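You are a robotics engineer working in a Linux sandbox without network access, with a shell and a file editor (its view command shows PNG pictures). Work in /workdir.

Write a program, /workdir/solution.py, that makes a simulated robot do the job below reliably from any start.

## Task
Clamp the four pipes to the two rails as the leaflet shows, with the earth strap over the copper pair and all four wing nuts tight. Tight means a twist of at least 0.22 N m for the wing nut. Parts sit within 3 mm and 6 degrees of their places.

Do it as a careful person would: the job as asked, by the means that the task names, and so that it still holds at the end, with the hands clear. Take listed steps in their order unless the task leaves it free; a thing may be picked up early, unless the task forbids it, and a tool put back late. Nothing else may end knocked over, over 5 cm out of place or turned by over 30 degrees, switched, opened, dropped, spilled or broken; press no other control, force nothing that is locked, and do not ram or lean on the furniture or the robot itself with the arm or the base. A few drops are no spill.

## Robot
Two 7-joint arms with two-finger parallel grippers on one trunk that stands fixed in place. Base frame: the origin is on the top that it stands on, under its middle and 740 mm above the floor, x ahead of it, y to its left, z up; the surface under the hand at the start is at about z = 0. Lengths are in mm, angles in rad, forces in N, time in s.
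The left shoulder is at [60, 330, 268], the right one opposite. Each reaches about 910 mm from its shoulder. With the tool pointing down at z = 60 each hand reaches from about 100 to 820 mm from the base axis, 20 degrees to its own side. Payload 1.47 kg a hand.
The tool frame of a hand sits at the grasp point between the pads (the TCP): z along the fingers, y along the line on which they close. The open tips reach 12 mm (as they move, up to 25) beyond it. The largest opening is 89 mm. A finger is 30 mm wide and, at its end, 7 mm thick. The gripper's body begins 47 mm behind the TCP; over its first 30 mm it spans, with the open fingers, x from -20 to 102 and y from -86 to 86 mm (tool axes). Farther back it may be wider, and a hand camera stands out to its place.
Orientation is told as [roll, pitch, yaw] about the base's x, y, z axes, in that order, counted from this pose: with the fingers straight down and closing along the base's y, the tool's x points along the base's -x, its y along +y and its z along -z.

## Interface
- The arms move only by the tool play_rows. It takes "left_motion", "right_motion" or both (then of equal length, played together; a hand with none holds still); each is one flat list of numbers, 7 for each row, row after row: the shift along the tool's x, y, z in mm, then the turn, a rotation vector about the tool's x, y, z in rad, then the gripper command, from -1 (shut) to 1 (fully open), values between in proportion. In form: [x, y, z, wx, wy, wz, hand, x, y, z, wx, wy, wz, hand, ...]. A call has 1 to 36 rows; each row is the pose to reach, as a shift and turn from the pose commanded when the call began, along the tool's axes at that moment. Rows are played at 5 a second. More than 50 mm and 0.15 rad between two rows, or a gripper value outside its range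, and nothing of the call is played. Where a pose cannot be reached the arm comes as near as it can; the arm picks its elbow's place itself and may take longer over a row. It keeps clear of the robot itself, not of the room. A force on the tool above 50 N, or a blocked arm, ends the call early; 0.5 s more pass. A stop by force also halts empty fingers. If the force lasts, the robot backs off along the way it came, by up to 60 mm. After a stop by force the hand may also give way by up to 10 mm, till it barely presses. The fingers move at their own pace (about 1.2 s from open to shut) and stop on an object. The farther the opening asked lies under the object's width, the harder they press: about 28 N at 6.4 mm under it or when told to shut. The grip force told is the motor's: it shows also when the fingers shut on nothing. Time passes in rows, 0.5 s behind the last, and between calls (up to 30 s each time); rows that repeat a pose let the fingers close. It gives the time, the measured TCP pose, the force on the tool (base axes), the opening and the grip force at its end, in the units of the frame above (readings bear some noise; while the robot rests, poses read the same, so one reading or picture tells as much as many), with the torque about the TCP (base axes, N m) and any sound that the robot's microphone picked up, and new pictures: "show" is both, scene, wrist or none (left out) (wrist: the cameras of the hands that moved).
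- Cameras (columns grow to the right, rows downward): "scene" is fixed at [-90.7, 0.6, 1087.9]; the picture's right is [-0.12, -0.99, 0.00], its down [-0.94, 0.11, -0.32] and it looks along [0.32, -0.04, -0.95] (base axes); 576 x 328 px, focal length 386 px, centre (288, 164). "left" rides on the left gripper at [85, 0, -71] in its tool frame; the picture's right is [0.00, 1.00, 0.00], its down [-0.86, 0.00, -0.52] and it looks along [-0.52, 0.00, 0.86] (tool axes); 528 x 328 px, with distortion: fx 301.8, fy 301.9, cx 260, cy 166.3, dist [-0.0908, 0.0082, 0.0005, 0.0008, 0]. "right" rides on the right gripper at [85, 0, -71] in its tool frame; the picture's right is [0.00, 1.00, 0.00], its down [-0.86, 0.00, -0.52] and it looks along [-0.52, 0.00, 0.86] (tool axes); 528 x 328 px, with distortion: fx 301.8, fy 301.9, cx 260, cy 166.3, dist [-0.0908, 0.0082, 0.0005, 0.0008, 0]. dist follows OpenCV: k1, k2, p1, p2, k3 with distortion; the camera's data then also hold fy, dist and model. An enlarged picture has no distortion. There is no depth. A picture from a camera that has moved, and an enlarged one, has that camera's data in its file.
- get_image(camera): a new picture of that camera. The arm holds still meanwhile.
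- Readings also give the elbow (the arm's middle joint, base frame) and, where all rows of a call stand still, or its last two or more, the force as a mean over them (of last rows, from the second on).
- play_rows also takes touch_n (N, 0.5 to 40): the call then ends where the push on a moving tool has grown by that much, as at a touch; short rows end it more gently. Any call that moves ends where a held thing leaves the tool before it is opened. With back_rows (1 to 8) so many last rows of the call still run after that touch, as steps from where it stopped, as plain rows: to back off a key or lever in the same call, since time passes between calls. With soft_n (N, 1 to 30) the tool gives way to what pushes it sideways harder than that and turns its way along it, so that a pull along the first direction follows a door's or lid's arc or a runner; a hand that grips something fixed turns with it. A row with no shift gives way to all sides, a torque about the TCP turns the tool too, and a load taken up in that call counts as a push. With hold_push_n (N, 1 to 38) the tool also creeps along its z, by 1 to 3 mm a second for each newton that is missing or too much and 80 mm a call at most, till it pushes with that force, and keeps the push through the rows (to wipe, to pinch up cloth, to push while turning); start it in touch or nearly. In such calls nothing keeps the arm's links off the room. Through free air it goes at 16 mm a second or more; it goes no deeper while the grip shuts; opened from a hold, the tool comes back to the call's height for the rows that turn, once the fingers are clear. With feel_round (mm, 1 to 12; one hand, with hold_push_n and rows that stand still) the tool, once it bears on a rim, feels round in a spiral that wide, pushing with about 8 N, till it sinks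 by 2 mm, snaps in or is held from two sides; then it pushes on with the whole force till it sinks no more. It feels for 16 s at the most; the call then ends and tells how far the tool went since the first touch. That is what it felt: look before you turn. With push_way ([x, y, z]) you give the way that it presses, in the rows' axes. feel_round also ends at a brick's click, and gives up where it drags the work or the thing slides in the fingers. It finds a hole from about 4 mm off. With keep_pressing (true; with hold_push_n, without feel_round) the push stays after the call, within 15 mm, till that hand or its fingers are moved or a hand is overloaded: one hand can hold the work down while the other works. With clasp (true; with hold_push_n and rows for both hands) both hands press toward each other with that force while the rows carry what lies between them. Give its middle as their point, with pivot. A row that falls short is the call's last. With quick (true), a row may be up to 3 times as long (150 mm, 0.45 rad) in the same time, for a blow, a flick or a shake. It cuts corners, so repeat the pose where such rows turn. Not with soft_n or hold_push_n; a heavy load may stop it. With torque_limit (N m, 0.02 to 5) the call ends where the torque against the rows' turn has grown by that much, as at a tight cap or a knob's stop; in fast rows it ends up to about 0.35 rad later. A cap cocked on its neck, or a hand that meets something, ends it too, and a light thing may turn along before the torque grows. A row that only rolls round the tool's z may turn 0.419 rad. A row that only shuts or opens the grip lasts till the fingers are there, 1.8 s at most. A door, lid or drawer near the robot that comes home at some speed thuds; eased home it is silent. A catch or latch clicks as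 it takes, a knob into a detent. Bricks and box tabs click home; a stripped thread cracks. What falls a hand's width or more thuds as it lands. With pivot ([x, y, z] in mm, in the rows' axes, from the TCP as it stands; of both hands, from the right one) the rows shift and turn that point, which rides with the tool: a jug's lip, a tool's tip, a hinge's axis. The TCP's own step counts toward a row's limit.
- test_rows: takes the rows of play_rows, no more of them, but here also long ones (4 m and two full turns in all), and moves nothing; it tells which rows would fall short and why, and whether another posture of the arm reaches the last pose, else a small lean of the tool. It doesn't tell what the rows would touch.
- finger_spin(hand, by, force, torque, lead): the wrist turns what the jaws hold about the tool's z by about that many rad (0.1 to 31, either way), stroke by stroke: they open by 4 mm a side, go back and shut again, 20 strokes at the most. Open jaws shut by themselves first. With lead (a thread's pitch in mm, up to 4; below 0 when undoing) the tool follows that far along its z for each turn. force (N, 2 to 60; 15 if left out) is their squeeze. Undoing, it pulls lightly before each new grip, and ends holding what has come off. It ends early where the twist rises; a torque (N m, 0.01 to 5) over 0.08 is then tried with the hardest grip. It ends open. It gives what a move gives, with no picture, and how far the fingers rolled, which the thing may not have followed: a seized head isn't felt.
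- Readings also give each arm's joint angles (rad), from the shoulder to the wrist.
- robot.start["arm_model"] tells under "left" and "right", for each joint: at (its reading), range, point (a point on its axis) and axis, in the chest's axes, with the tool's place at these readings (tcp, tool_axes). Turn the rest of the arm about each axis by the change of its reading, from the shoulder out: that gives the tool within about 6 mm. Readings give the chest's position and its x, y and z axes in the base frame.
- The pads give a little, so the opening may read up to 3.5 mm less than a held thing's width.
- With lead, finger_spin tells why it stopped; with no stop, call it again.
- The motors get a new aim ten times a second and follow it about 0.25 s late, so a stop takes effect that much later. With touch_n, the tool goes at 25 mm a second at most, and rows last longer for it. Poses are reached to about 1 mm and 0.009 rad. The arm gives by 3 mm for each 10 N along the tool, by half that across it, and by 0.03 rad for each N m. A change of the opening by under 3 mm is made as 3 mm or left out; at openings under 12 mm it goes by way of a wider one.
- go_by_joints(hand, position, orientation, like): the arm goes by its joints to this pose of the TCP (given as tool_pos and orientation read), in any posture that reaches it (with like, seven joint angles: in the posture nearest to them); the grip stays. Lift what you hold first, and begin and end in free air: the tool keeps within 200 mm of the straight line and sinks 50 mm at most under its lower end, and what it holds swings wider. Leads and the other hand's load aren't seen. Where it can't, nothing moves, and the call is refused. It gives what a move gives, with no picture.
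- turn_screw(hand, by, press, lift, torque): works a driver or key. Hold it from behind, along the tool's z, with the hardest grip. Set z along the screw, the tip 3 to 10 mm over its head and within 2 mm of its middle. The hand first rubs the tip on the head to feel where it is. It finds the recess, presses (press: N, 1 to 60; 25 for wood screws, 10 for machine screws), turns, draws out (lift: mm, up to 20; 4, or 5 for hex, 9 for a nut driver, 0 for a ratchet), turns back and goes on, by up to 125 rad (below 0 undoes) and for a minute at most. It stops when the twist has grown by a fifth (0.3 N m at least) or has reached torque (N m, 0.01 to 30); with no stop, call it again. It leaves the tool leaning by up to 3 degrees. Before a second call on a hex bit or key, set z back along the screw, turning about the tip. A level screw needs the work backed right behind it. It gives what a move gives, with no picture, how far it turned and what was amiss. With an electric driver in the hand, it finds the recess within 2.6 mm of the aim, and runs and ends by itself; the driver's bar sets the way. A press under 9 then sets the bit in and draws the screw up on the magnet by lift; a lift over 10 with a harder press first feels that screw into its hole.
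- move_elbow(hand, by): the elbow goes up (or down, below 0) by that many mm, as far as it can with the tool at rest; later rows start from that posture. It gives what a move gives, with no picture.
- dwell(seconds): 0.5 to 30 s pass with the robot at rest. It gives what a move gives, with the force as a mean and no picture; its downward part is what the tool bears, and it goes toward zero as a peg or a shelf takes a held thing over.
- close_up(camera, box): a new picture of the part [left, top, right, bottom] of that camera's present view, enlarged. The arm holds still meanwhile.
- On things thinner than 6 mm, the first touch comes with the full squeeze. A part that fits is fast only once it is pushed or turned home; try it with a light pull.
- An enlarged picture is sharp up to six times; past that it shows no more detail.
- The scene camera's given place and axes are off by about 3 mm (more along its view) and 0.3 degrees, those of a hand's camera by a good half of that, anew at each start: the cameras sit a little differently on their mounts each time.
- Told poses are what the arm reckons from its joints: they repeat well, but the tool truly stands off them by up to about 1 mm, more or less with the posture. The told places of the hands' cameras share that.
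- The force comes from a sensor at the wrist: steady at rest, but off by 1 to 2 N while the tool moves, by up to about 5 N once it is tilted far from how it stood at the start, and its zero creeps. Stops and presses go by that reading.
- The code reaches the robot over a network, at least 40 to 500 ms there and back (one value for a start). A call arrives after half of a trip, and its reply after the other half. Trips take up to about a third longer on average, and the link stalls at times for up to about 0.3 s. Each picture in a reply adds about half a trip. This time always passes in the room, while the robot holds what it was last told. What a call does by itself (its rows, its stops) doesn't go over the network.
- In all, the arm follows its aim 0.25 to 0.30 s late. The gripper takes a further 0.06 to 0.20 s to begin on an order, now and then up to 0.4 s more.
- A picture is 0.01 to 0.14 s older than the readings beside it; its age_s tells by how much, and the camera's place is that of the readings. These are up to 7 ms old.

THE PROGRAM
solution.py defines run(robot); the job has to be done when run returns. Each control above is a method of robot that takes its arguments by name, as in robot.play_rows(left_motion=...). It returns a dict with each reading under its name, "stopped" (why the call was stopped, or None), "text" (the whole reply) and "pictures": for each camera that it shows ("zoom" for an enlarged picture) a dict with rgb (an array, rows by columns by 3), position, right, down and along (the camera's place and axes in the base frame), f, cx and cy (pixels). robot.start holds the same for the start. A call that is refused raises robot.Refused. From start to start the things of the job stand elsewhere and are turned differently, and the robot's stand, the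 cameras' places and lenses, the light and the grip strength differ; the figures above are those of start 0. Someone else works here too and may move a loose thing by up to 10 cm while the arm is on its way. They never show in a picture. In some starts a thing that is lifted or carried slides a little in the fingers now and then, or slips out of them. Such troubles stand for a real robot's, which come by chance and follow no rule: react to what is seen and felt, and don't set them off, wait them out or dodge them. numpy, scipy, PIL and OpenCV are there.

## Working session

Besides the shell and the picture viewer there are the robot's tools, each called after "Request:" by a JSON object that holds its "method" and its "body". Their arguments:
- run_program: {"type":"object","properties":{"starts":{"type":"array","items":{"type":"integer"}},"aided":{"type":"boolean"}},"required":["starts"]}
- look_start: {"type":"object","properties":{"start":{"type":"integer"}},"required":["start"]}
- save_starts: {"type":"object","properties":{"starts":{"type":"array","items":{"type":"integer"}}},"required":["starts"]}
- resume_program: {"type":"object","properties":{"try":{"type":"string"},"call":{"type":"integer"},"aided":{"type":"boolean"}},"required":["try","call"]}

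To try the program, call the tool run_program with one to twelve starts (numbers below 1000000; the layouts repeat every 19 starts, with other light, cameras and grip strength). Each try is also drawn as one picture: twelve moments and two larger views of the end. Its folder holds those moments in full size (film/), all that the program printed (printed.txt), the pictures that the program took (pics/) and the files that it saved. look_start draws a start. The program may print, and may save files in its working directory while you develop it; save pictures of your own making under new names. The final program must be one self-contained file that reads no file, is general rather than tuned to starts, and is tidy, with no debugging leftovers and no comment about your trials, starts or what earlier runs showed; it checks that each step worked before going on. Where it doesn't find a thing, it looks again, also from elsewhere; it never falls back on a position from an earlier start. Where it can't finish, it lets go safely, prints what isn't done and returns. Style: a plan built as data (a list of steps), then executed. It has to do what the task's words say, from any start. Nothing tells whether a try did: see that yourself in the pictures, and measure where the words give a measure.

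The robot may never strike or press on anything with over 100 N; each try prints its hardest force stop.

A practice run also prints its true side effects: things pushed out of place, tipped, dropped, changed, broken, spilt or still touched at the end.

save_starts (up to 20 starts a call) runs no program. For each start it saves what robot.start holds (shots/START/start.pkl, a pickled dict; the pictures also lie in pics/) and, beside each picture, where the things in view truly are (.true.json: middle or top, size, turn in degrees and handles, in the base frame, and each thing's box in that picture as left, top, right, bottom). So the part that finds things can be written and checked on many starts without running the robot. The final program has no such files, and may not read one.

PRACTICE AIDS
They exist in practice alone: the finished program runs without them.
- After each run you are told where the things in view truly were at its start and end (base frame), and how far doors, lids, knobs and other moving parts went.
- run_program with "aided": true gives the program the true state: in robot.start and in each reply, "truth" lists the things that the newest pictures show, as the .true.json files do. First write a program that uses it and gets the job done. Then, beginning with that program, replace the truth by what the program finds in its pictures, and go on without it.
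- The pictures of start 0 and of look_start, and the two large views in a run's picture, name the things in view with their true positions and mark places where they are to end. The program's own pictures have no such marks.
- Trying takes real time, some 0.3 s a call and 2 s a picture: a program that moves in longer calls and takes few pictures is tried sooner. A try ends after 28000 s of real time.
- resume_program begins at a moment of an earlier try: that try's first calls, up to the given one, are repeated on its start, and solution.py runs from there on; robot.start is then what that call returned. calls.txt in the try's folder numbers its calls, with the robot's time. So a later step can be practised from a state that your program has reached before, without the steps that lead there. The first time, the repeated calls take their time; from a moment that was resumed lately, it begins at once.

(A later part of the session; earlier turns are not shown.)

```bash
cd /workdir; cut -c1-220 runs/070_start160/log.txt | tail -40; grep -h -E "END|LEANT" runs/070_*/log.txt | cut -c1-200
```

```text
[135|77]   NO WAY right [ 359.6 -649.3   80.8] b-0 l0 from [-104.1 -209.3  130. ] b141 l30 [2.283, -0.321, 0.215, 2.649, 0.065, 1.33, -0.038]
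[135|77]   NO WAY right [ 480.4 -489.3   80.8] b-60 l0 from [-104.1 -209.3  130. ] b141 l30 [2.283, -0.321, 0.215, 2.649, 0.065, 1.33, -0.038]
[135|77] PRINT trouble there is no room to put the wing nut down
[135|77] PRINT RESULT wing nut [  94. -441.    7.] FAILED 0
[135|77]   NO WAY right [ 480.6 -473.6   76.2] b-90 l41 from [-104.1 -209.3  130. ] b141 l30 [2.283, -0.321, 0.215, 2.649, 0.065, 1.33, -0.038]
[135|77]   NO WAY right [ 328.7 -636.1   76.2] b-120 l41 from [-104.1 -209.3  130. ] b141 l30 [2.283, -0.321, 0.215, 2.649, 0.065, 1.33, -0.038]
[135|77]   NO WAY right [ 334.4 -642.3   76.2] b-150 l41 from [-104.1 -209.3  130. ] b141 l30 [2.283, -0.321, 0.215, 2.649, 0.065, 1.33, -0.038]
[135|77]   NO WAY right [ 488.7 -476.1   76.2] b-120 l41 from [-104.1 -209.3  130. ] b141 l30 [2.283, -0.321, 0.215, 2.649, 0.065, 1.33, -0.038]
[135|77]   NO WAY right [ 480.6 -472.4   74.8] b-90 l45 from [-104.1 -209.3  130. ] b141 l30 [2.283, -0.321, 0.215, 2.649, 0.065, 1.33, -0.038]
[135|77]   NO WAY right [ 329.3 -635.1   74.8] b-120 l45 from [-104.1 -209.3  130. ] b141 l30 [2.283, -0.321, 0.215, 2.649, 0.065, 1.33, -0.038]
[135|77]   NO WAY right [ 335.4 -641.7   74.8] b-150 l45 from [-104.1 -209.3  130. ] b141 l30 [2.283, -0.321, 0.215, 2.649, 0.065, 1.33, -0.038]
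[135|77]   NO WAY right [ 369.3 -635.1   74.8] b-120 l45 from [-104.1 -209.3  130. ] b141 l30 [2.283, -0.321, 0.215, 2.649, 0.065, 1.33, -0.038]
[135|77]   NO WAY right [ 480.6 -474.9   77.4] b-90 l37 from [-104.1 -209.3  130. ] b141 l30 [2.283, -0.321, 0.215, 2.649, 0.065, 1.33, -0.038]
[135|77]   NO WAY right [ 328.  -637.2   77.4] b-120 l37 from [-104.1 -209.3  130. ] b141 l30 [2.283, -0.321, 0.215, 2.649, 0.065, 1.33, -0.038]
[135|77]   NO WAY right [ 552.  -382.5   77.4] b60 l37 from [-104.1 -209.3  130. ] b141 l30 [2.283, -0.321, 0.215, 2.649, 0.065, 1.33, -0.038]
[135|77]   NO WAY right [ 368.  -637.2   77.4] b-120 l37 from [-104.1 -209.3  130. ] b141 l30 [2.283, -0.321, 0.215, 2.649, 0.065, 1.33, -0.038]
[135|77]   NO WAY right [ 480.6 -476.3   78.5] b-90 l33 from [-104.1 -209.3  130. ] b141 l30 [2.283, -0.321, 0.215, 2.649, 0.065, 1.33, -0.038]
[135|77]   NO WAY right [ 327.3 -638.4   78.5] b-120 l33 from [-104.1 -209.3  130. ] b141 l30 [2.283, -0.321, 0.215, 2.649, 0.065, 1.33, -0.038]
[135|77]   NO WAY right [ 467.9 -496.1   78.5] b30 l33 from [-104.1 -209.3  130. ] b141 l30 [2.283, -0.321, 0.215, 2.649, 0.065, 1.33, -0.038]
[135|77]   NO WAY right [ 552.7 -381.3   78.5] b60 l33 from [-104.1 -209.3  130. ] b141 l30 [2.283, -0.321, 0.215, 2.649, 0.065, 1.33, -0.038]
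[135|77]   NO WAY right [ 549.1 -375.4   79.4] b30 l29 from [-104.1 -209.3  130. ] b141 l30 [2.283, -0.321, 0.215, 2.649, 0.065, 1.33, -0.038]
[135|77]   NO WAY right [ 549.8 -363.2   79.4] b-30 l29 from [-104.1 -209.3  130. ] b141 l30 [2.283, -0.321, 0.215, 2.649, 0.065, 1.33, -0.038]
[135|77]   NO WAY right [ 469.1 -495.4   79.4] b30 l29 from [-104.1 -209.3  130. ] b141 l30 [2.283, -0.321, 0.215, 2.649, 0.065, 1.33, -0.038]
[135|77]   NO WAY right [ 474.5 -479.    79.4] b-60 l29 from [-104.1 -209.3  130. ] b141 l30 [2.283, -0.321, 0.215, 2.649, 0.065, 1.33, -0.038]
[135|77]   NO WAY right [ 485.5 -479.2   73. ] b60 l31 from [-104.1 -209.3  130. ] b141 l30 [2.283, -0.321, 0.215, 2.649, 0.065, 1.33, -0.038]
[135|77]   NO WAY right [ 325.5 -639.2   73. ] b60 l31 from [-104.1 -209.3  130. ] b141 l30 [2.283, -0.321, 0.215, 2.649, 0.065, 1.33, -0.038]
[135|77]   NO WAY right [ 330.1 -643.3   73. ] b30 l31 from [-104.1 -209.3  130. ] b141 l30 [2.283, -0.321, 0.215, 2.649, 0.065, 1.33, -0.038]
[135|77]   NO WAY right [ 479.4 -477.9   73. ] b90 l31 from [-104.1 -209.3  130. ] b141 l30 [2.283, -0.321, 0.215, 2.649, 0.065, 1.33, -0.038]
[135|77]   NO WAY right [ 327.  -640.1   73. ] b51 l31 from [-104.1 -209.3  130. ] b141 l30 [2.283, -0.321, 0.215, 2.649, 0.065, 1.33, -0.038]
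[135|77]   NO WAY right [ 481.2 -477.9   73. ] b81 l31 from [-104.1 -209.3  130. ] b141 l30 [2.283, -0.321, 0.215, 2.649, 0.065, 1.33, -0.038]
[135|77]   NO WAY right [ 478.8 -501.8   73. ] b-99 l31 from [-104.1 -209.3  130. ] b141 l30 [2.283, -0.321, 0.215, 2.649, 0.065, 1.33, -0.038]
[135|77]   NO WAY right [ 367.  -640.1   73. ] b51 l31 from [-104.1 -209.3  130. ] b141 l30 [2.283, -0.321, 0.215, 2.649, 0.065, 1.33, -0.038]
[135|77]   NO WAY right [ 319.6 -649.3   80.8] b-0 l0 from [-104.1 -209.3  130. ] b141 l30 [2.283, -0.321, 0.215, 2.649, 0.065, 1.33, -0.038]
[135|77]   NO WAY right [ 479.4 -489.5   80.8] b30 l0 from [-104.1 -209.3  130. ] b141 l30 [2.283, -0.321, 0.215, 2.649, 0.065, 1.33, -0.038]
[135|77]   NO WAY right [ 359.6 -649.3   80.8] b-0 l0 from [-104.1 -209.3  130. ] b141 l30 [2.283, -0.321, 0.215, 2.649, 0.065, 1.33, -0.038]
[135|77]   NO WAY right [ 480.4 -489.3   80.8] b-60 l0 from [-104.1 -209.3  130. ] b141 l30 [2.283, -0.321, 0.215, 2.649, 0.065, 1.33, -0.038]
[170|78]     play r {'touch_n': 3} [-104.4 -210.1   28.5] F [-0.6 -1.   0.6] Tz 0.04 w 38.9 q7 0.012 ['st 22 (right hand): touch']
[172|79]     play r  [-104.3 -210.1   28.5] F [ 0.4 -0.7 -0.1] Tz 0.01 w 54.7 q7 0.012 ['heard: thud, thud']
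[173|80]   NO WAY right [ 150.1 -889.9  370. ] b-81 l0 from [-104.4 -210.1   78.5] b142 l30 [2.231, -0.19, 0.276, 2.71, 0.061, 1.134, -0.028]
[173|80] END cpu 191.36824306 rss 218
[595|292] END cpu 131.608497043 rss 358
[188|111] END cpu 29.443772448 rss 215
[170|89] END cpu 26.786205053 rss 214
[173|80] END cpu 191.36824306 rss 218
[181|102] END cpu 31.401382231 rss 214
[240|137] END cpu 39.058506391 rss 214
[260|159] END cpu 36.962100633 rss 212
[192|114] END cpu 29.418204953 rss 213
```

```bash
cd /workdir; sed -n 400,720p src/i_job.py; cat src/j_plan.py
```

```text
        def refit(slide):
            place, borne = fit([picture], shape, picture.tool @ slide @ load.place, (2, 0.3, 1, 0.3, 2, 0.3), 2.5,
                               picture.tool[:3, :3])
            return inverse(picture.tool) @ place, borne
        held, borne = refit(np.eye(4))
        if borne < 0.75:
            pads = shift(z=tip_length(load.grip.width) - 5)
            slides = SLIDES if load.kind is NUT else SLIDES + LONG_SLIDES
            rival, better = max((refit(shift(x, 0, z) @ pads @ turn('y', tilt) @ inverse(pads))
                                 for x, z, tilt in slides), key=lambda result: result[1])
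            if better > borne + 0.1:
                held, borne = rival, better
        if borne > 0.45:
            load.place = held
        return borne

    @staticmethod
    def let_go(arm, spare):
        """Open the fingers and draw the hand off; gives the part as it was left."""
        load, arm.load = arm.load, None
        part = Sighting(load.kind, arm.tool @ load.place, 0.9)
        arm.set_grip(min(FULL_OPENING, arm.opening + spare))
        if abs(arm.aim[2, 1]) > 0.4:
            arm.go(arm.aim @ shift(z=-30), 10)
        arm.go(raised(arm.aim, 50), 25)
        return part

    def set_down(self, arm, user):
        """Put the load on a free spot of the table, for the user arm to take it from there."""
        load = arm.load
        ways = [tool for _, tool in ways_down(load, arm.aim @ load.place) if load.known]
        ways.append(set_down_pose(load, downward((0, 0, 0), 0) @ pose(axes=load.place[:3, :3]))[0])
        for tool in (tool for way in ways for tool in set_down_poses(arm, self.room.space(), way, user)[:4]):
            if not (self.move(arm, raised(tool, 45), tool) and arm.can(arm.line(tool))):
                continue
            arm.go(raised(tool, 35))
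            arm.go(raised(tool, -8), 3, touch_n=3)
            if arm.tool[2, 3] < tool[2, 3] - 2.5:
                arm.go(raised(tool, -1))
            if arm.tool[2, 3] < tool[2, 3] + (8 if load.known else 30):
                part = self.let_go(arm, 16)
                part.place = settled(part.kind, part.place)
                self.room.loose.append(part)
                return
            arm.go(raised(tool, 60))
        raise Trouble(f'there is no room to put the {arm.load.kind.name} down')

    def withdraw(self, arm):
        """Put down what the hand still holds, and take it clear of the work."""
        with suppress(Trouble):
            if arm.load:
                self.lift_clear(arm)
                self.set_down(arm, arm)
        with suppress(Trouble):
            if arm.load:
                arm.go(raised(arm.aim, -arm.aim[2, 3]), 5, touch_n=3)
                self.let_go(arm, 16)
            self.park(arm)


# ---------------------------------------------------------------------------------------------
# Mounting
# ---------------------------------------------------------------------------------------------

THREAD_PITCH, THREAD_START = 1.25, 5
TIGHT, TIGHT_IF_PRISED = 0.42, 0.3  # N m; the second counts once the wings prise the fingers apart


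def rolled(tool, angle, step, sinking=0.0):
    """Poses that turn the tool clockwise in steps of so many degrees, and go down by so much for each turn."""
    angles = np.linspace(0, angle, int(np.ceil(abs(angle) / step)) + 1)[1:]
    return [tool @ shift(z=sinking * a / 360) @ turn('z', a) for a in angles]


def hemmed_in(place, part):
    """Whether a loose part lies so near the plate that the pipes, once they are on, leave no room for the fingers."""
    corners = moved(inverse(place.room.plate) @ part.place, part.kind.shape.corners)
    gap = np.linalg.norm(np.maximum(0, np.abs(corners[:, :2]) - 100), axis=1).min()
    by_column = min(arm.radius(part.middle) for arm in place.arms) < 150
    needed = 25 if part.kind is not NUT or part.place[2, 2] > 0.5 else 130 if by_column else 55
    return part.kind not in PIPES and part.quality > SURE and gap < needed


def make_room(place, step):
    """Move the parts that the pipes would hem in to free spots."""
    for _ in range(12):
        options = [(place.best_grasp(step, part), part) for part in place.room.loose if hemmed_in(place, part)]
        options = [(grasp.cost, part) for grasp, part in options if grasp]
        if not options:
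            return
        arm = place.take(step, min(options, key=lambda option: option[0])[1]).arm
        if arm.load:
            place.set_down(arm, place.user_of(step))


def come_over(place, arm, step, tool, height, back=0):
    """Bring the hand over and behind a pose from which it can do the step; tells whether it got there."""
    over = raised(tool, height)
    joints, able = place.room.space().reach(arm, over @ shift(-back), round(arm.opening), 0, 0)
    if able[0] and self_gaps(arm.chain, joints, arm.opening)[0] > 20:
        over = over @ shift(-back)
    if arm.could(tool) and place.move(arm, over, tool):
        if arm.can(arm.line(tool) + rolled(tool, step.sweep, 20)):
            return True
    place.refused.append((arm, tool))
    return False


def hover(place, arm, step, height, back=0):
    """Bring the load over and behind its seat; gives the seat, turned as the load is."""
    for _, tool in place.seat_poses(arm, step, arm.load, headroom=-2.5)[:8]:
        if come_over(place, arm, step, tool, height, back):
            return tool @ arm.load.place
    place.refused += [(arm, place.plates[arm] @ step.seat @ turn('z', yaw) @ inverse(arm.load.place)) for yaw in step.yaws]
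    raise Trouble(f"the {arm.side} hand doesn't get to the seat")


def sight_studs(place, arm, step, seat):
    """The seat, moved to where the camera sees the studs from both sides of the load."""
    tips, tool = moved(place.plates[arm], step.studs), seat @ inverse(arm.load.place)
    above = raised(tool, step.entry + 25)
    shifts = []
    for tip, side in zip(tips[[0, -1]], (1, -1)):
        eye = (above @ CAMERA)[:3, 3]
        ray = tool[:3, :3] @ (-0.17, 0.22 * side, 1)
        view = shift(*(tip - ray * (tip[2] - eye[2]) / ray[2] - eye)) @ above
        if place.room.space().fits_hand(view, arm.load.grip.width, 6, 6, arm.load) and arm.can(arm.line(view)):
            arm.go(view)
            found, shown = find_stud_end(arm.photo_of(tip[None], 12), tip)
            if shown > 0.45:
                shifts.append(found - tip)
    return shift(*np.mean(shifts, 0)) @ seat if shifts else seat


def over_seat(arm, seat):
    return arm.carried[2, 3] - seat[2, 3]


def lower(arm, seat, height, to=-3, step=4):
    """Come over the seat at this height, and go on down until the load touches something."""
    tool = seat @ inverse(arm.carried) @ arm.tool
    arm.play(arm.line(raised(tool, height + 14)) + [raised(tool, height + h) for h in (7, 2, 0, 0)])
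    arm.go(raised(tool, to), step, touch_n=4)


def check_hold(place, arm, seat):
    """Make sure that the load still lies in the fingers as it did."""
    place.measure_load(arm)
    error = between(seat, arm.carried)
    if np.linalg.norm(error[:2]) > 2.5 or np.degrees(np.linalg.norm(error[3:])) > 3:
        raise Trouble(f'the {arm.load.kind.name} has shifted in the fingers')


def slip_on(place, arm, step):
    """Slip a saddle, a top or the strap over its studs."""
    seat = sight_studs(place, arm, step, hover(place, arm, step, step.entry + 40))
    place.measure_load(arm)
    lower(arm, seat, step.entry + 4)
    if over_seat(arm, seat) > 1.5:
        arm.go(raised(arm.aim, -over_seat(arm, seat) - 3), 3, touch_n=6)
    for push in (6, 12):
        if over_seat(arm, seat) > 1.5:
            check_hold(place, arm, seat)
        if over_seat(arm, seat) > 1.5:
            arm.press([arm.aim] * 3, push, feel_round=4)
    if over_seat(arm, seat) > 2.5:
        raise Trouble(f'the {step.kind.name} stays {over_seat(arm, seat):.0f} mm over its seat')
    confirm(place, arm, step, seat)


def lay_in(place, arm, step):
    """Lay a pipe in the grooves of its saddles."""
    seat = hover(place, arm, step, 75)
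    lower(arm, seat, 38, to=-4)
    for push in (6, 9):
        if over_seat(arm, seat) > 1.5:
            arm.go(raised(arm.aim, -over_seat(arm, seat) - 3), 4, touch_n=push)
    if over_seat(arm, seat) > 15:
        raise Trouble(f'the {step.kind.name} stays {over_seat(arm, seat):.0f} mm over its seat')
    confirm(place, arm, step, seat)


def confirm(place, arm, step, seat):
    """Let go, and see whether the part sits."""
    shape, part = step.kind.shape, place.let_go(arm, RELEASE)
    place.room.loose.append(part)
    look = look_pose(arm.aim, shape, seat)
    if arm.can(arm.line(look)):
        arm.go(look)
    picture = arm.photo_of(moved(seat, shape.corners), 8)
    others = picture.shown(place.room.things(without=part))
    starts, slack = [seat, part.place], (2, 2, 1, 0.5, 0.5, 2)
    if step.kind in PIPES:
        starts, slack = [seat @ shift(x) for x in (0, -5, 5, -10, 10)], (3, 0.3, 0.05, 0.01, 0.01, 0.3)
    part.place, borne = max((fit([picture], shape, start, slack, 3, seat[:3, :3], others) for start in starts),
                            key=lambda result: result[1])
    error = between(seat, part.place)
    if borne < 0.45 or np.linalg.norm(error[:3]) > 2.7 or np.degrees(np.linalg.norm(error[4:])) > 4.5:
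        raise Trouble(f"the {step.kind.name} doesn't sit right")
    place.room.loose.remove(part)
    place.room.mounted.append(part)


def start_nut(place, arm, step):
    """Set a wing nut on its stud, and turn it until the thread holds it against a pull."""
    seat = sight_studs(place, arm, step, hover(place, arm, step, step.entry + 30, back=60))
    place.measure_load(arm)
    lower(arm, seat, step.entry + 4, to=step.entry - THREAD_START - 3, step=1.5)
    if over_seat(arm, seat) > step.entry - THREAD_START + 1.5:
        check_hold(place, arm, seat)
        arm.press([arm.aim] * 3, 5, feel_round=3)
    axis = shift(*arm.carried[:2, 3])
    arm.press([axis @ turn('z', -angle) @ inverse(axis) @ arm.aim for angle in range(8, step.sweep + 1, 8)], 4)
    height = over_seat(arm, seat)
    if height > step.entry - 2 or not (arm.go(raised(arm.aim, 6), 0.7, touch_n=6) or over_seat(arm, seat) < height + 3):
        raise Trouble("the wing nut doesn't catch the thread")
    place.room.mounted.append(place.let_go(arm, 20))


def find_nut(place, arm, nut, seat):
    """Measure how far a nut on its stud is turned and how high it stands."""
    picture = arm.photo_of(moved(seat, NUT.shape.corners), 14)
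    others = picture.shown(place.room.things(without=nut))
    starts = search(picture, NUT.shape, [seat @ shift(0, y, z) @ turn('z', yaw) for y, z, yaw in product(
        (-1.5, 0, 1.5), np.arange(-3, 9.1, 1.5), range(0, 180, 6))], 0, 3)
    found, borne = max((fit([picture], NUT.shape, start, (0.05, 1, 2, 0.1, 0.1, 5), 2.5, seat[:3, :3], others)
                        for start in starts), key=lambda result: result[1])
    if borne < 0.5:
        raise Trouble("the wing nut doesn't show on its stud")
    nut.place = found


def grip_wings(arm, path, widest=6.5):
    """Follow the path with open fingers, and shut them on the wings."""
    if arm.play(path + path[-1:] * 2, [SPIN_OPENING] * (len(path) + 1) + [0]) or not 2 < arm.opening < widest:
        raise Trouble("the fingers don't get hold of the wings")


def turn_down(arm, first, sector, height, idle):
    """Turn a nut that stands so far over its seat until it is tight, by strokes within a sector from the pose first.

    Where that is less than half a turn, the fingers turn the wings the rest of the way as they shut.
    """
    def room():
        return sector + 20 - (heading(first) - heading(arm.aim) + 20) % 360

    for _ in range(24):
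        angle = max(1, room())
        path = rolled(arm.aim, angle, 20 if height > 2.5 else 8, THREAD_PITCH * (arm.aim[2, 3] > first[2, 3] + 0.6))
        if arm.play(path + path[-1:] * 2, torque_limit=0.15):
            twists = [0]
            for _ in range(int(room() / 2.5) + 2):
                arm.play(rolled(arm.aim, 2.5, 2.5) * 2)
                twists.append(arm.torque[2] - idle)
                if np.mean(twists[-2:]) > (TIGHT if arm.opening < 5.5 else TIGHT_IF_PRISED):
                    return
        height -= THREAD_PITCH * (angle + max(0, 180 - sector)) / 360
        centred = shift(*np.clip(arm.force[:2] / 13, -1, 1)) @ arm.aim
        grip_wings(arm, [centred, *rolled(centred, -min(180, sector), 23)], 6.5 + max(0, 180 - sector) / 2)
    raise Trouble("the wing nut doesn't get tight")


def tighten(place, step):
    """Turn a wing nut down its stud until it is tight."""
    seat = place.room.plate @ step.seat
    nut = min((part for part in place.room.mounted if part.kind is NUT), key=lambda part: distance(part.place, seat))
    grasp = Load(NUT, inverse(downward((0, 0, step.entry + 2.5 + tip_length(4)), 0)), WING_FLATS)
    place.room.mounted.remove(nut)
    options = [(cost + 2 * (distance(arm.aim, tool) > 150) + (step.sweep - sector) / 5, arm, tool, sector)
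               for arm, sector in product(place.arms, SECTORS)
               for cost, tool in place.seat_poses(arm, replace(step, sweep=sector), grasp)]
    place.room.mounted.append(nut)
    for _, arm, first, sector in sorted(options, key=lambda option: option[0]):
        if come_over(place, arm, replace(step, sweep=sector), first, 35):
            break
    else:
        raise Trouble('no hand gets at the wing nut')
    place.refused.append((arm, first))
    seat = first @ grasp.place
    arm.set_grip(SPIN_OPENING + 10)
    find_nut(place, arm, nut, seat)
    height, idle = nut.place[2, 3] - seat[2, 3], arm.torque[2]
    tool = shift(*(nut.place - seat)[:2, 3], max(0, height - 2)) @ first
    try:
        if arm.go(tool, 5, touch_n=4):
            raise Trouble('the fingers met something on the way to the wings')
        grip_wings(arm, [tool, *rolled(tool, min(sector, (heading(seat) - heading(nut.place) + 10) % 180 - 10), 23)])
        turn_down(arm, first, sector, height, idle)
    finally:
        arm.set_grip(SPIN_OPENING + 10)
        arm.go(raised(arm.aim, 35), 25)
    find_nut(place, arm, nut, pose(seat[:3, 3], arm.aim[:3, :3]) @ LEVEL)
    if nut.place[2, 3] > seat[2, 3] + 3:
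        raise Trouble('the wing nut binds before it is down')


def look_over(place, step):
    """See from two sides that every part still sits where it was mounted."""
    arm, room = place.user_of(step), place.room
    middle = moved(room.plate, (0, 0, 45))
    arm.set_grip(FULL_OPENING)
    pictures = [arm.photo_of(middle[None], 125) for bearing in (45, 225)
                if place.view(arm, middle, 320, heading(room.plate) + bearing, 10)]
    if not pictures:
        raise Trouble('no camera gets a view of the work')
    fits = [fit(pictures, part.kind.shape, part.place, (1, 1, 1, 0.5, 0.5, 1), 3, others=room.things(without=part))
            for part in room.mounted]
    shifts = np.array([(found - part.place)[:3, 3] for part, (found, _) in zip(room.mounted, fits)])
    for part, (_, borne), offset in zip(room.mounted, fits, shifts - np.median(shifts, 0)):
        if borne < 0.25 or np.linalg.norm(offset) > 3:
            raise Trouble(f"a {part.kind.name} doesn't show in its place")
# ---------------------------------------------------------------------------------------------
# The plan
# ---------------------------------------------------------------------------------------------


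@dataclass
class Step:
    """A part to mount, with its seat and the tips of its studs in the plate's axes."""
    name: str
    kind: Kind
    work: callable
    seat: np.ndarray
    studs: tuple = ()
    yaws: tuple = (0, 180)
    lean: float = 22
    sweep: int = 0
    fetch: bool = True
    attempts: int = 20
    needed: bool = True

    @property
    def entry(self):
        """How far over its seat the part meets the studs."""
        return self.studs[0][2] - self.seat[2, 3]

    def accepts(self, load):
        """Whether a part that is held this way can be mounted."""
        upright = lean(self.seat @ inverse(load.place)) < self.lean
        return load.kind is self.kind and upright and (load.kind is not NUT or load.grip is WING_FLATS)


def make_plan():
    """The steps in the leaflet's order."""
    saddles, pipes, tops, straps, nuts = [], [], [], [], []
    for saddle, top, (y, tip), offset, pair in ((SMALL_SADDLE, SMALL_TOP, SMALL_STUD, 21, (HOT_PIPE, COLD_PIPE)),
                                                (LARGE_SADDLE, LARGE_TOP, LARGE_STUD, 26, (WASTE_PIPE, WASTE_PIPE))):
        axis = RAIL_TOP - KEY_DEPTH + saddle.shape.high[2] + 1.5
        face = axis + 0.7 + top.shape.high[2]
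        studs = [(x, y, tip) for x in RAILS]
        for pipe, side, where in zip(pair, (1, -1), ('left', 'right')):
            pipes.append(Step(f'{pipe.name} in the {where} grooves', pipe, lay_in, shift(0, y + side * offset, axis)))
        if saddle is SMALL_SADDLE:
            straps.append(Step('earth strap over the copper pair', STRAP, slip_on, shift(0, y, face), studs))
            face += STRAP_THICKNESS
        for x, stud, rail in zip(RAILS, studs, ('near', 'far')):
            across = shift(x, y) @ turn('z', 90)
            saddles.append(Step(f'{saddle.name} on the {rail} rail', saddle, slip_on,
                                raised(across, RAIL_TOP - KEY_DEPTH), [stud]))
            tops.append(Step(f'{top.name} on the {rail} rail', top, slip_on, raised(across, axis + 0.7), [stud]))
            nuts.append(Step(f'wing nut on the {rail} {top.name}', NUT, start_nut, shift(x, y, face), [stud],
                             yaws=range(0, 360, 15), lean=4, sweep=120))
            nuts.append(replace(nuts[-1], name=f'{nuts[-1].name} tight', work=tighten, sweep=SECTORS[0], fetch=False))
    room = Step('room beside the plate', None, make_room, shift(), fetch=False, needed=False)
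    check = Step('a last look at the work', None, look_over, shift(), fetch=False, attempts=2)
    return [*saddles, room, *pipes, *tops, *straps, *nuts, check]


def carry_out(place, step):
    """Do one step; after trouble look again and try anew."""
    place.refused, place.detours, missing, mountings = [], Counter(), None, 0
    for _ in range(step.attempts):
        try:
            if missing:
                lost, missing = missing, None
                place.losses.append((lost.kind, lost.near))
                place.search(lost.kind, lost.near)
            arm = next((arm for arm in place.arms if arm.load), None)
            if arm:
                place.lift_clear(arm)
            elif not step.fetch:
                return step.work(place, step)
            else:
                grasp = place.take(step, place.choose(step))
                arm, mountings = grasp.arm, 3 * grasp.direct
            if mountings and arm.load.known:
                mountings -= 1
                return step.work(place, arm, step)
            if arm.load:
                if step.kind and not any(place.seat_poses(user, step, plain_hold(step.kind)) for user in place.arms):
                    place.refused.clear()
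                place.set_down(arm, place.user_of(step))
                place.detours['relay'] += 1
        except Trouble as trouble:
            print(f'{step.name}: {trouble}')
            missing = trouble if isinstance(trouble, Missing) else None
    if step.needed:
        raise Trouble(f'gave up after {step.attempts} attempts')


def run(robot):
    plan = make_plan()
    place = Workplace(robot, [step.kind for step in plan if step.fetch])
    try:
        place.survey()
        while plan:
            carry_out(place, plan[0])
            print('done:', plan.pop(0).name)
    except Exception as trouble:
        print(f'stopped: {trouble}')
        print('not done:', '; '.join(step.name for step in plan))
    for arm in place.arms:
        place.withdraw(arm)
```

```bash
cd /workdir; cut -c1-220 runs/070_start160/log.txt | head -40; sed -n 1,36p src/h_grasp.py
```

```text
[64|45] cal right [-1.9  2.2  1.6 -0.2 -0.2 -0. ] [ 340.6 -109.9    0.4] b-0 l180
[86|56] cal left [ 1.7  0.2 -3.7 -0.   0.2  0. ] [ 340.7 -110.     0.2] b0 l180
[86|56] survey cold pipe [340. 153.] 0.97; earth strap [124. 111.] 0.84; hot pipe [341. 103.] 0.96; large saddle [ 219. -391.] 0.90; large saddle [ 584. -450.] 0.89; large top [ 327. -359.] 0.87; large top [ 415. -409.] 
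[107|60]    test right hand would fall short: row 1 (row 1: the arm would meet the robot's body; short by 285.0 mm and 0.908 rad; another posture of the arm reaches the last pose)
[116|66] inspect wing nut [  41.7 -229.9    6.6] moved [ 0.3  0.3 -0.1] q0.88 up-0.17 
[119|68] PICK wing nut right w 39 [  34.3 -224.    29.3] b141 l30 cost 16.1 relay
[122|69]     play r {'touch_n': 2} [  33.2 -223.1   27.6] F [ 0.2 -0.6  0.8] Tz 0.01 w 48.5 q7 -0.188 ['st 8 (right hand): touch']
[125|73]   load [-0.6  0.6 -0.9 -0.6  0.1  0.1] borne 0.92 w38.9 
[130|75]     play r {'touch_n': 4} [ -43.8 -150.    99.7] F [ 0.5 -0.7 -0.3] Tz 0.01 w 38.9 q7 -0.192 
[130|75]   SLIPPED OUT to [ -44.1 -149.3  100. ] b141 l30
[135|77]     play r {'touch_n': 4} [-104.3 -210.3  129.7] F [ 0.5 -0.7 -0.3] Tz -0.01 w 38.9 q7 -0.038 
[135|77]   SLIPPED OUT to [-104.1 -209.3  130. ] b141 l30
[135|77]   NO WAY right [ 480.6 -473.6   76.2] b-90 l41 from [-104.1 -209.3  130. ] b141 l30 [2.283, -0.321, 0.215, 2.649, 0.065, 1.33, -0.038]
[135|77]   NO WAY right [ 488.7 -476.1   76.2] b-120 l41 from [-104.1 -209.3  130. ] b141 l30 [2.283, -0.321, 0.215, 2.649, 0.065, 1.33, -0.038]
[135|77]   NO WAY right [ 551.3 -383.6   76.2] b60 l41 from [-104.1 -209.3  130. ] b141 l30 [2.283, -0.321, 0.215, 2.649, 0.065, 1.33, -0.038]
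[135|77]   NO WAY right [ 471.3 -503.6   76.2] b60 l41 from [-104.1 -209.3  130. ] b141 l30 [2.283, -0.321, 0.215, 2.649, 0.065, 1.33, -0.038]
[135|77]   NO WAY right [ 480.6 -472.4   74.8] b-90 l45 from [-104.1 -209.3  130. ] b141 l30 [2.283, -0.321, 0.215, 2.649, 0.065, 1.33, -0.038]
[135|77]   NO WAY right [ 329.3 -635.1   74.8] b-120 l45 from [-104.1 -209.3  130. ] b141 l30 [2.283, -0.321, 0.215, 2.649, 0.065, 1.33, -0.038]
[135|77]   NO WAY right [ 335.4 -641.7   74.8] b-150 l45 from [-104.1 -209.3  130. ] b141 l30 [2.283, -0.321, 0.215, 2.649, 0.065, 1.33, -0.038]
[135|77]   NO WAY right [ 369.3 -635.1   74.8] b-120 l45 from [-104.1 -209.3  130. ] b141 l30 [2.283, -0.321, 0.215, 2.649, 0.065, 1.33, -0.038]
[135|77]   NO WAY right [ 480.6 -474.9   77.4] b-90 l37 from [-104.1 -209.3  130. ] b141 l30 [2.283, -0.321, 0.215, 2.649, 0.065, 1.33, -0.038]
[135|77]   NO WAY right [ 328.  -637.2   77.4] b-120 l37 from [-104.1 -209.3  130. ] b141 l30 [2.283, -0.321, 0.215, 2.649, 0.065, 1.33, -0.038]
[135|77]   NO WAY right [ 552.  -382.5   77.4] b60 l37 from [-104.1 -209.3  130. ] b141 l30 [2.283, -0.321, 0.215, 2.649, 0.065, 1.33, -0.038]
[135|77]   NO WAY right [ 368.  -637.2   77.4] b-120 l37 from [-104.1 -209.3  130. ] b141 l30 [2.283, -0.321, 0.215, 2.649, 0.065, 1.33, -0.038]
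[135|77]   NO WAY right [ 480.6 -476.3   78.5] b-90 l33 from [-104.1 -209.3  130. ] b141 l30 [2.283, -0.321, 0.215, 2.649, 0.065, 1.33, -0.038]
[135|77]   NO WAY right [ 327.3 -638.4   78.5] b-120 l33 from [-104.1 -209.3  130. ] b141 l30 [2.283, -0.321, 0.215, 2.649, 0.065, 1.33, -0.038]
[135|77]   NO WAY right [ 467.9 -496.1   78.5] b30 l33 from [-104.1 -209.3  130. ] b141 l30 [2.283, -0.321, 0.215, 2.649, 0.065, 1.33, -0.038]
[135|77]   NO WAY right [ 552.7 -381.3   78.5] b60 l33 from [-104.1 -209.3  130. ] b141 l30 [2.283, -0.321, 0.215, 2.649, 0.065, 1.33, -0.038]
[135|77]   NO WAY right [ 549.1 -375.4   79.4] b30 l29 from [-104.1 -209.3  130. ] b141 l30 [2.283, -0.321, 0.215, 2.649, 0.065, 1.33, -0.038]
[135|77]   NO WAY right [ 549.8 -363.2   79.4] b-30 l29 from [-104.1 -209.3  130. ] b141 l30 [2.283, -0.321, 0.215, 2.649, 0.065, 1.33, -0.038]
[135|77]   NO WAY right [ 469.1 -495.4   79.4] b30 l29 from [-104.1 -209.3  130. ] b141 l30 [2.283, -0.321, 0.215, 2.649, 0.065, 1.33, -0.038]
[135|77]   NO WAY right [ 474.5 -479.    79.4] b-60 l29 from [-104.1 -209.3  130. ] b141 l30 [2.283, -0.321, 0.215, 2.649, 0.065, 1.33, -0.038]
[135|77]   NO WAY right [ 485.5 -479.2   73. ] b60 l31 from [-104.1 -209.3  130. ] b141 l30 [2.283, -0.321, 0.215, 2.649, 0.065, 1.33, -0.038]
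[135|77]   NO WAY right [ 325.5 -639.2   73. ] b60 l31 from [-104.1 -209.3  130. ] b141 l30 [2.283, -0.321, 0.215, 2.649, 0.065, 1.33, -0.038]
[135|77]   NO WAY right [ 330.1 -643.3   73. ] b30 l31 from [-104.1 -209.3  130. ] b141 l30 [2.283, -0.321, 0.215, 2.649, 0.065, 1.33, -0.038]
[135|77]   NO WAY right [ 479.4 -477.9   73. ] b90 l31 from [-104.1 -209.3  130. ] b141 l30 [2.283, -0.321, 0.215, 2.649, 0.065, 1.33, -0.038]
[135|77]   NO WAY right [ 327.  -640.1   73. ] b51 l31 from [-104.1 -209.3  130. ] b141 l30 [2.283, -0.321, 0.215, 2.649, 0.065, 1.33, -0.038]
[135|77]   NO WAY right [ 481.2 -477.9   73. ] b81 l31 from [-104.1 -209.3  130. ] b141 l30 [2.283, -0.321, 0.215, 2.649, 0.065, 1.33, -0.038]
[135|77]   NO WAY right [ 478.8 -501.8   73. ] b-99 l31 from [-104.1 -209.3  130. ] b141 l30 [2.283, -0.321, 0.215, 2.649, 0.065, 1.33, -0.038]
[135|77]   NO WAY right [ 367.  -640.1   73. ] b51 l31 from [-104.1 -209.3  130. ] b141 l30 [2.283, -0.321, 0.215, 2.649, 0.065, 1.33, -0.038]
# ---------------------------------------------------------------------------------------------
# Choosing grasps and places to put things down
# ---------------------------------------------------------------------------------------------


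@dataclass(eq=False)
class Grip:
    """A way to pinch a part, in the part's axes.

    The finger tips go as far as bite below its top; at least overlap of the pads must bear on it.
    A touchy grip suffers more when the hand leans.
    """
    across: tuple
    width: float
    bite: float
    overlap: float
    spare: float = 16
    slides: tuple = (0,)
    centre: tuple = None
    cost: float = 0.0
    touchy: float = 1.0

    @property
    def opening(self):
        return min(FULL_OPENING, self.width + self.spare)

    def middle(self, kind):
        return kind.shape.middle if self.centre is None else np.array(self.centre)


def block_grips(kind, bite):
    length, width, height = kind.shape.high - kind.shape.low
    grips = [Grip((0, 1, 0), width, bite, 7, slides=(0, 16, -16)), Grip((0, 0, 1), height, 14, 7)]
    return grips + [Grip((1, 0, 0), length, bite, 7, cost=2.5)] * int(length < 80)
```

```bash
cd /workdir; cat tmp/st.py; cat tmp/cmpg.py; ls runs/070_start160; sed -n 56,80p runs/070_start160/calls.txt | cut -c1-260
```

```text
"""offline: load a saved state.  place,plan=state('033_start13',3)"""
import glob,pickle,io,zlib,base64,sys
import __main__ as M
src=''.join(open(f).read()+'\n\n' for f in sorted(glob.glob('/workdir/src/[a-z]_*.py')))
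exec(compile(src,'sol','exec'),M.__dict__)
G=M.__dict__
G['np'].set_printoptions(precision=1,suppress=True,linewidth=200)
def named():
    d = {k: v for k, v in G.items() if isinstance(v, (G['Kind'], G['Shape']))}
    d.update({k+'.shape': v.shape for k, v in d.items() if isinstance(v, G['Kind'])})
    d.update({f'{k.name}.g{i}': g for k, gs in G['GRIPS'].items() for i, g in enumerate(gs)})
    return d
def state(run,n):
    names={**G,**named(),'robot':None}
    class Un(pickle.Unpickler):
        def persistent_load(s,k): return names[k]
    f=glob.glob(f'/workdir/runs/{run}/state{n:02d}_*.bin')[0]
    pl=Un(io.BytesIO(zlib.decompress(base64.b64decode(open(f).read())))).load()[0]; pl.arms[1].other,pl.arms[0].other=pl.arms
    return pl,G["make_plan"]()
def P(T): return f"{T[:3,3]} b{G['heading'](T):.0f} l{G['lean'](T):.0f}"
def pics(run): return pickle.load(open(f'/workdir/runs/{run}/pics.pkl','rb'))
def layout(s):
    class Fake: start=pickle.load(open(f'/workdir/shots/{s}/start.pkl','rb'))
    d=pickle.load(open(f'/workdir/tmp/lay/{s}.pkl','rb')); plan=G['make_plan']()
    place=G['Workplace'](Fake,[st.kind for st in plan if st.fetch]); kinds={k.name:k for k in place.kinds}
    for a in place.arms:
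        a.aim=a.tool=a.parking; a.joints=a.chain.postures(a.aim)[0][0]
        if a.side in d['plates']: place.plates[a]=d['plates'][a.side]
    place.room.fixtures+=list(zip((G['RACK'],G['LEAFLET'],G['PLATE']),d['fix'])); place.room.clutter=d['clutter']
    place.room.loose=[G['Sighting'](kinds[k],p,q) for k,p,q in d['loose']]
    return place,plan
__all__=[k for k in {**G,**globals()} if not k.startswith('_')]
globals().update({k:v for k,v in G.items() if k not in globals()})
"""best grasps for all nuts in the saved states"""
from st import *
import sys,glob,os
from multiprocessing import Pool
def one(run):
    out=[]
    for n,idx in ((4,4),(14,14)):
        try: place,plan=state(run,n)
        except Exception as e: continue
        place.detours=Counter(); place.refused=[]
        step=plan[idx]
        for p in sorted(place.room.loose,key=lambda p:p.middle[1]):
            if p.quality>0.6 and (p.kind is NUT if n==14 else hemmed_in(place,p)):
                g=place.best_grasp(step,p)
                r=min(a.radius(p.middle) for a in place.arms)
                out.append(f"{run[-3:]} L{int(run.split('start')[1])%19} s{n} {p.kind.name} {p.middle[:2].round()} r{r:.0f}: "+('NONE' if g is None else f"{g.arm.side[0]} w{g.grip.width:.0f} b{heading(g.tool):.0f} l{lean(g.tool):.0f} push {np.round(g.push[:2])} c{g.cost:.1f}"))
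    return out
runs=[os.path.basename(r) for r in sorted(glob.glob('/workdir/runs/06[467]_start*'))]
with Pool(os.cpu_count()) as p:
    for o in p.imap(one,runs): print('\n'.join(o))
calls.txt
film
film.png
log.txt
pics
pics.pkl
printed.txt
solution.py
state00_56.bin
v0066_insp.jpg
v0073_load.jpg
56 86.0 s close_up
57 101.7 s go_by_joints
58 104.8 s go_by_joints
59 107.1 s play_rows
60 107.3 s test_rows
61 108.4 s go_by_joints
62 110.7 s go_by_joints
63 112.7 s go_by_joints
64 115.2 s go_by_joints
65 116.4 s go_by_joints
66 116.6 s close_up
67 118.3 s test_rows
68 119.2 s play_rows
69 121.7 s play_rows
70 122.6 s play_rows
71 123.9 s play_rows
72 125.4 s play_rows
73 125.5 s close_up
74 126.2 s test_rows
75 130.5 s play_rows
76 131.0 s test_rows
77 135.3 s play_rows
78 170.4 s play_rows
79 171.7 s play_rows
80 172.8 s play_rows
```

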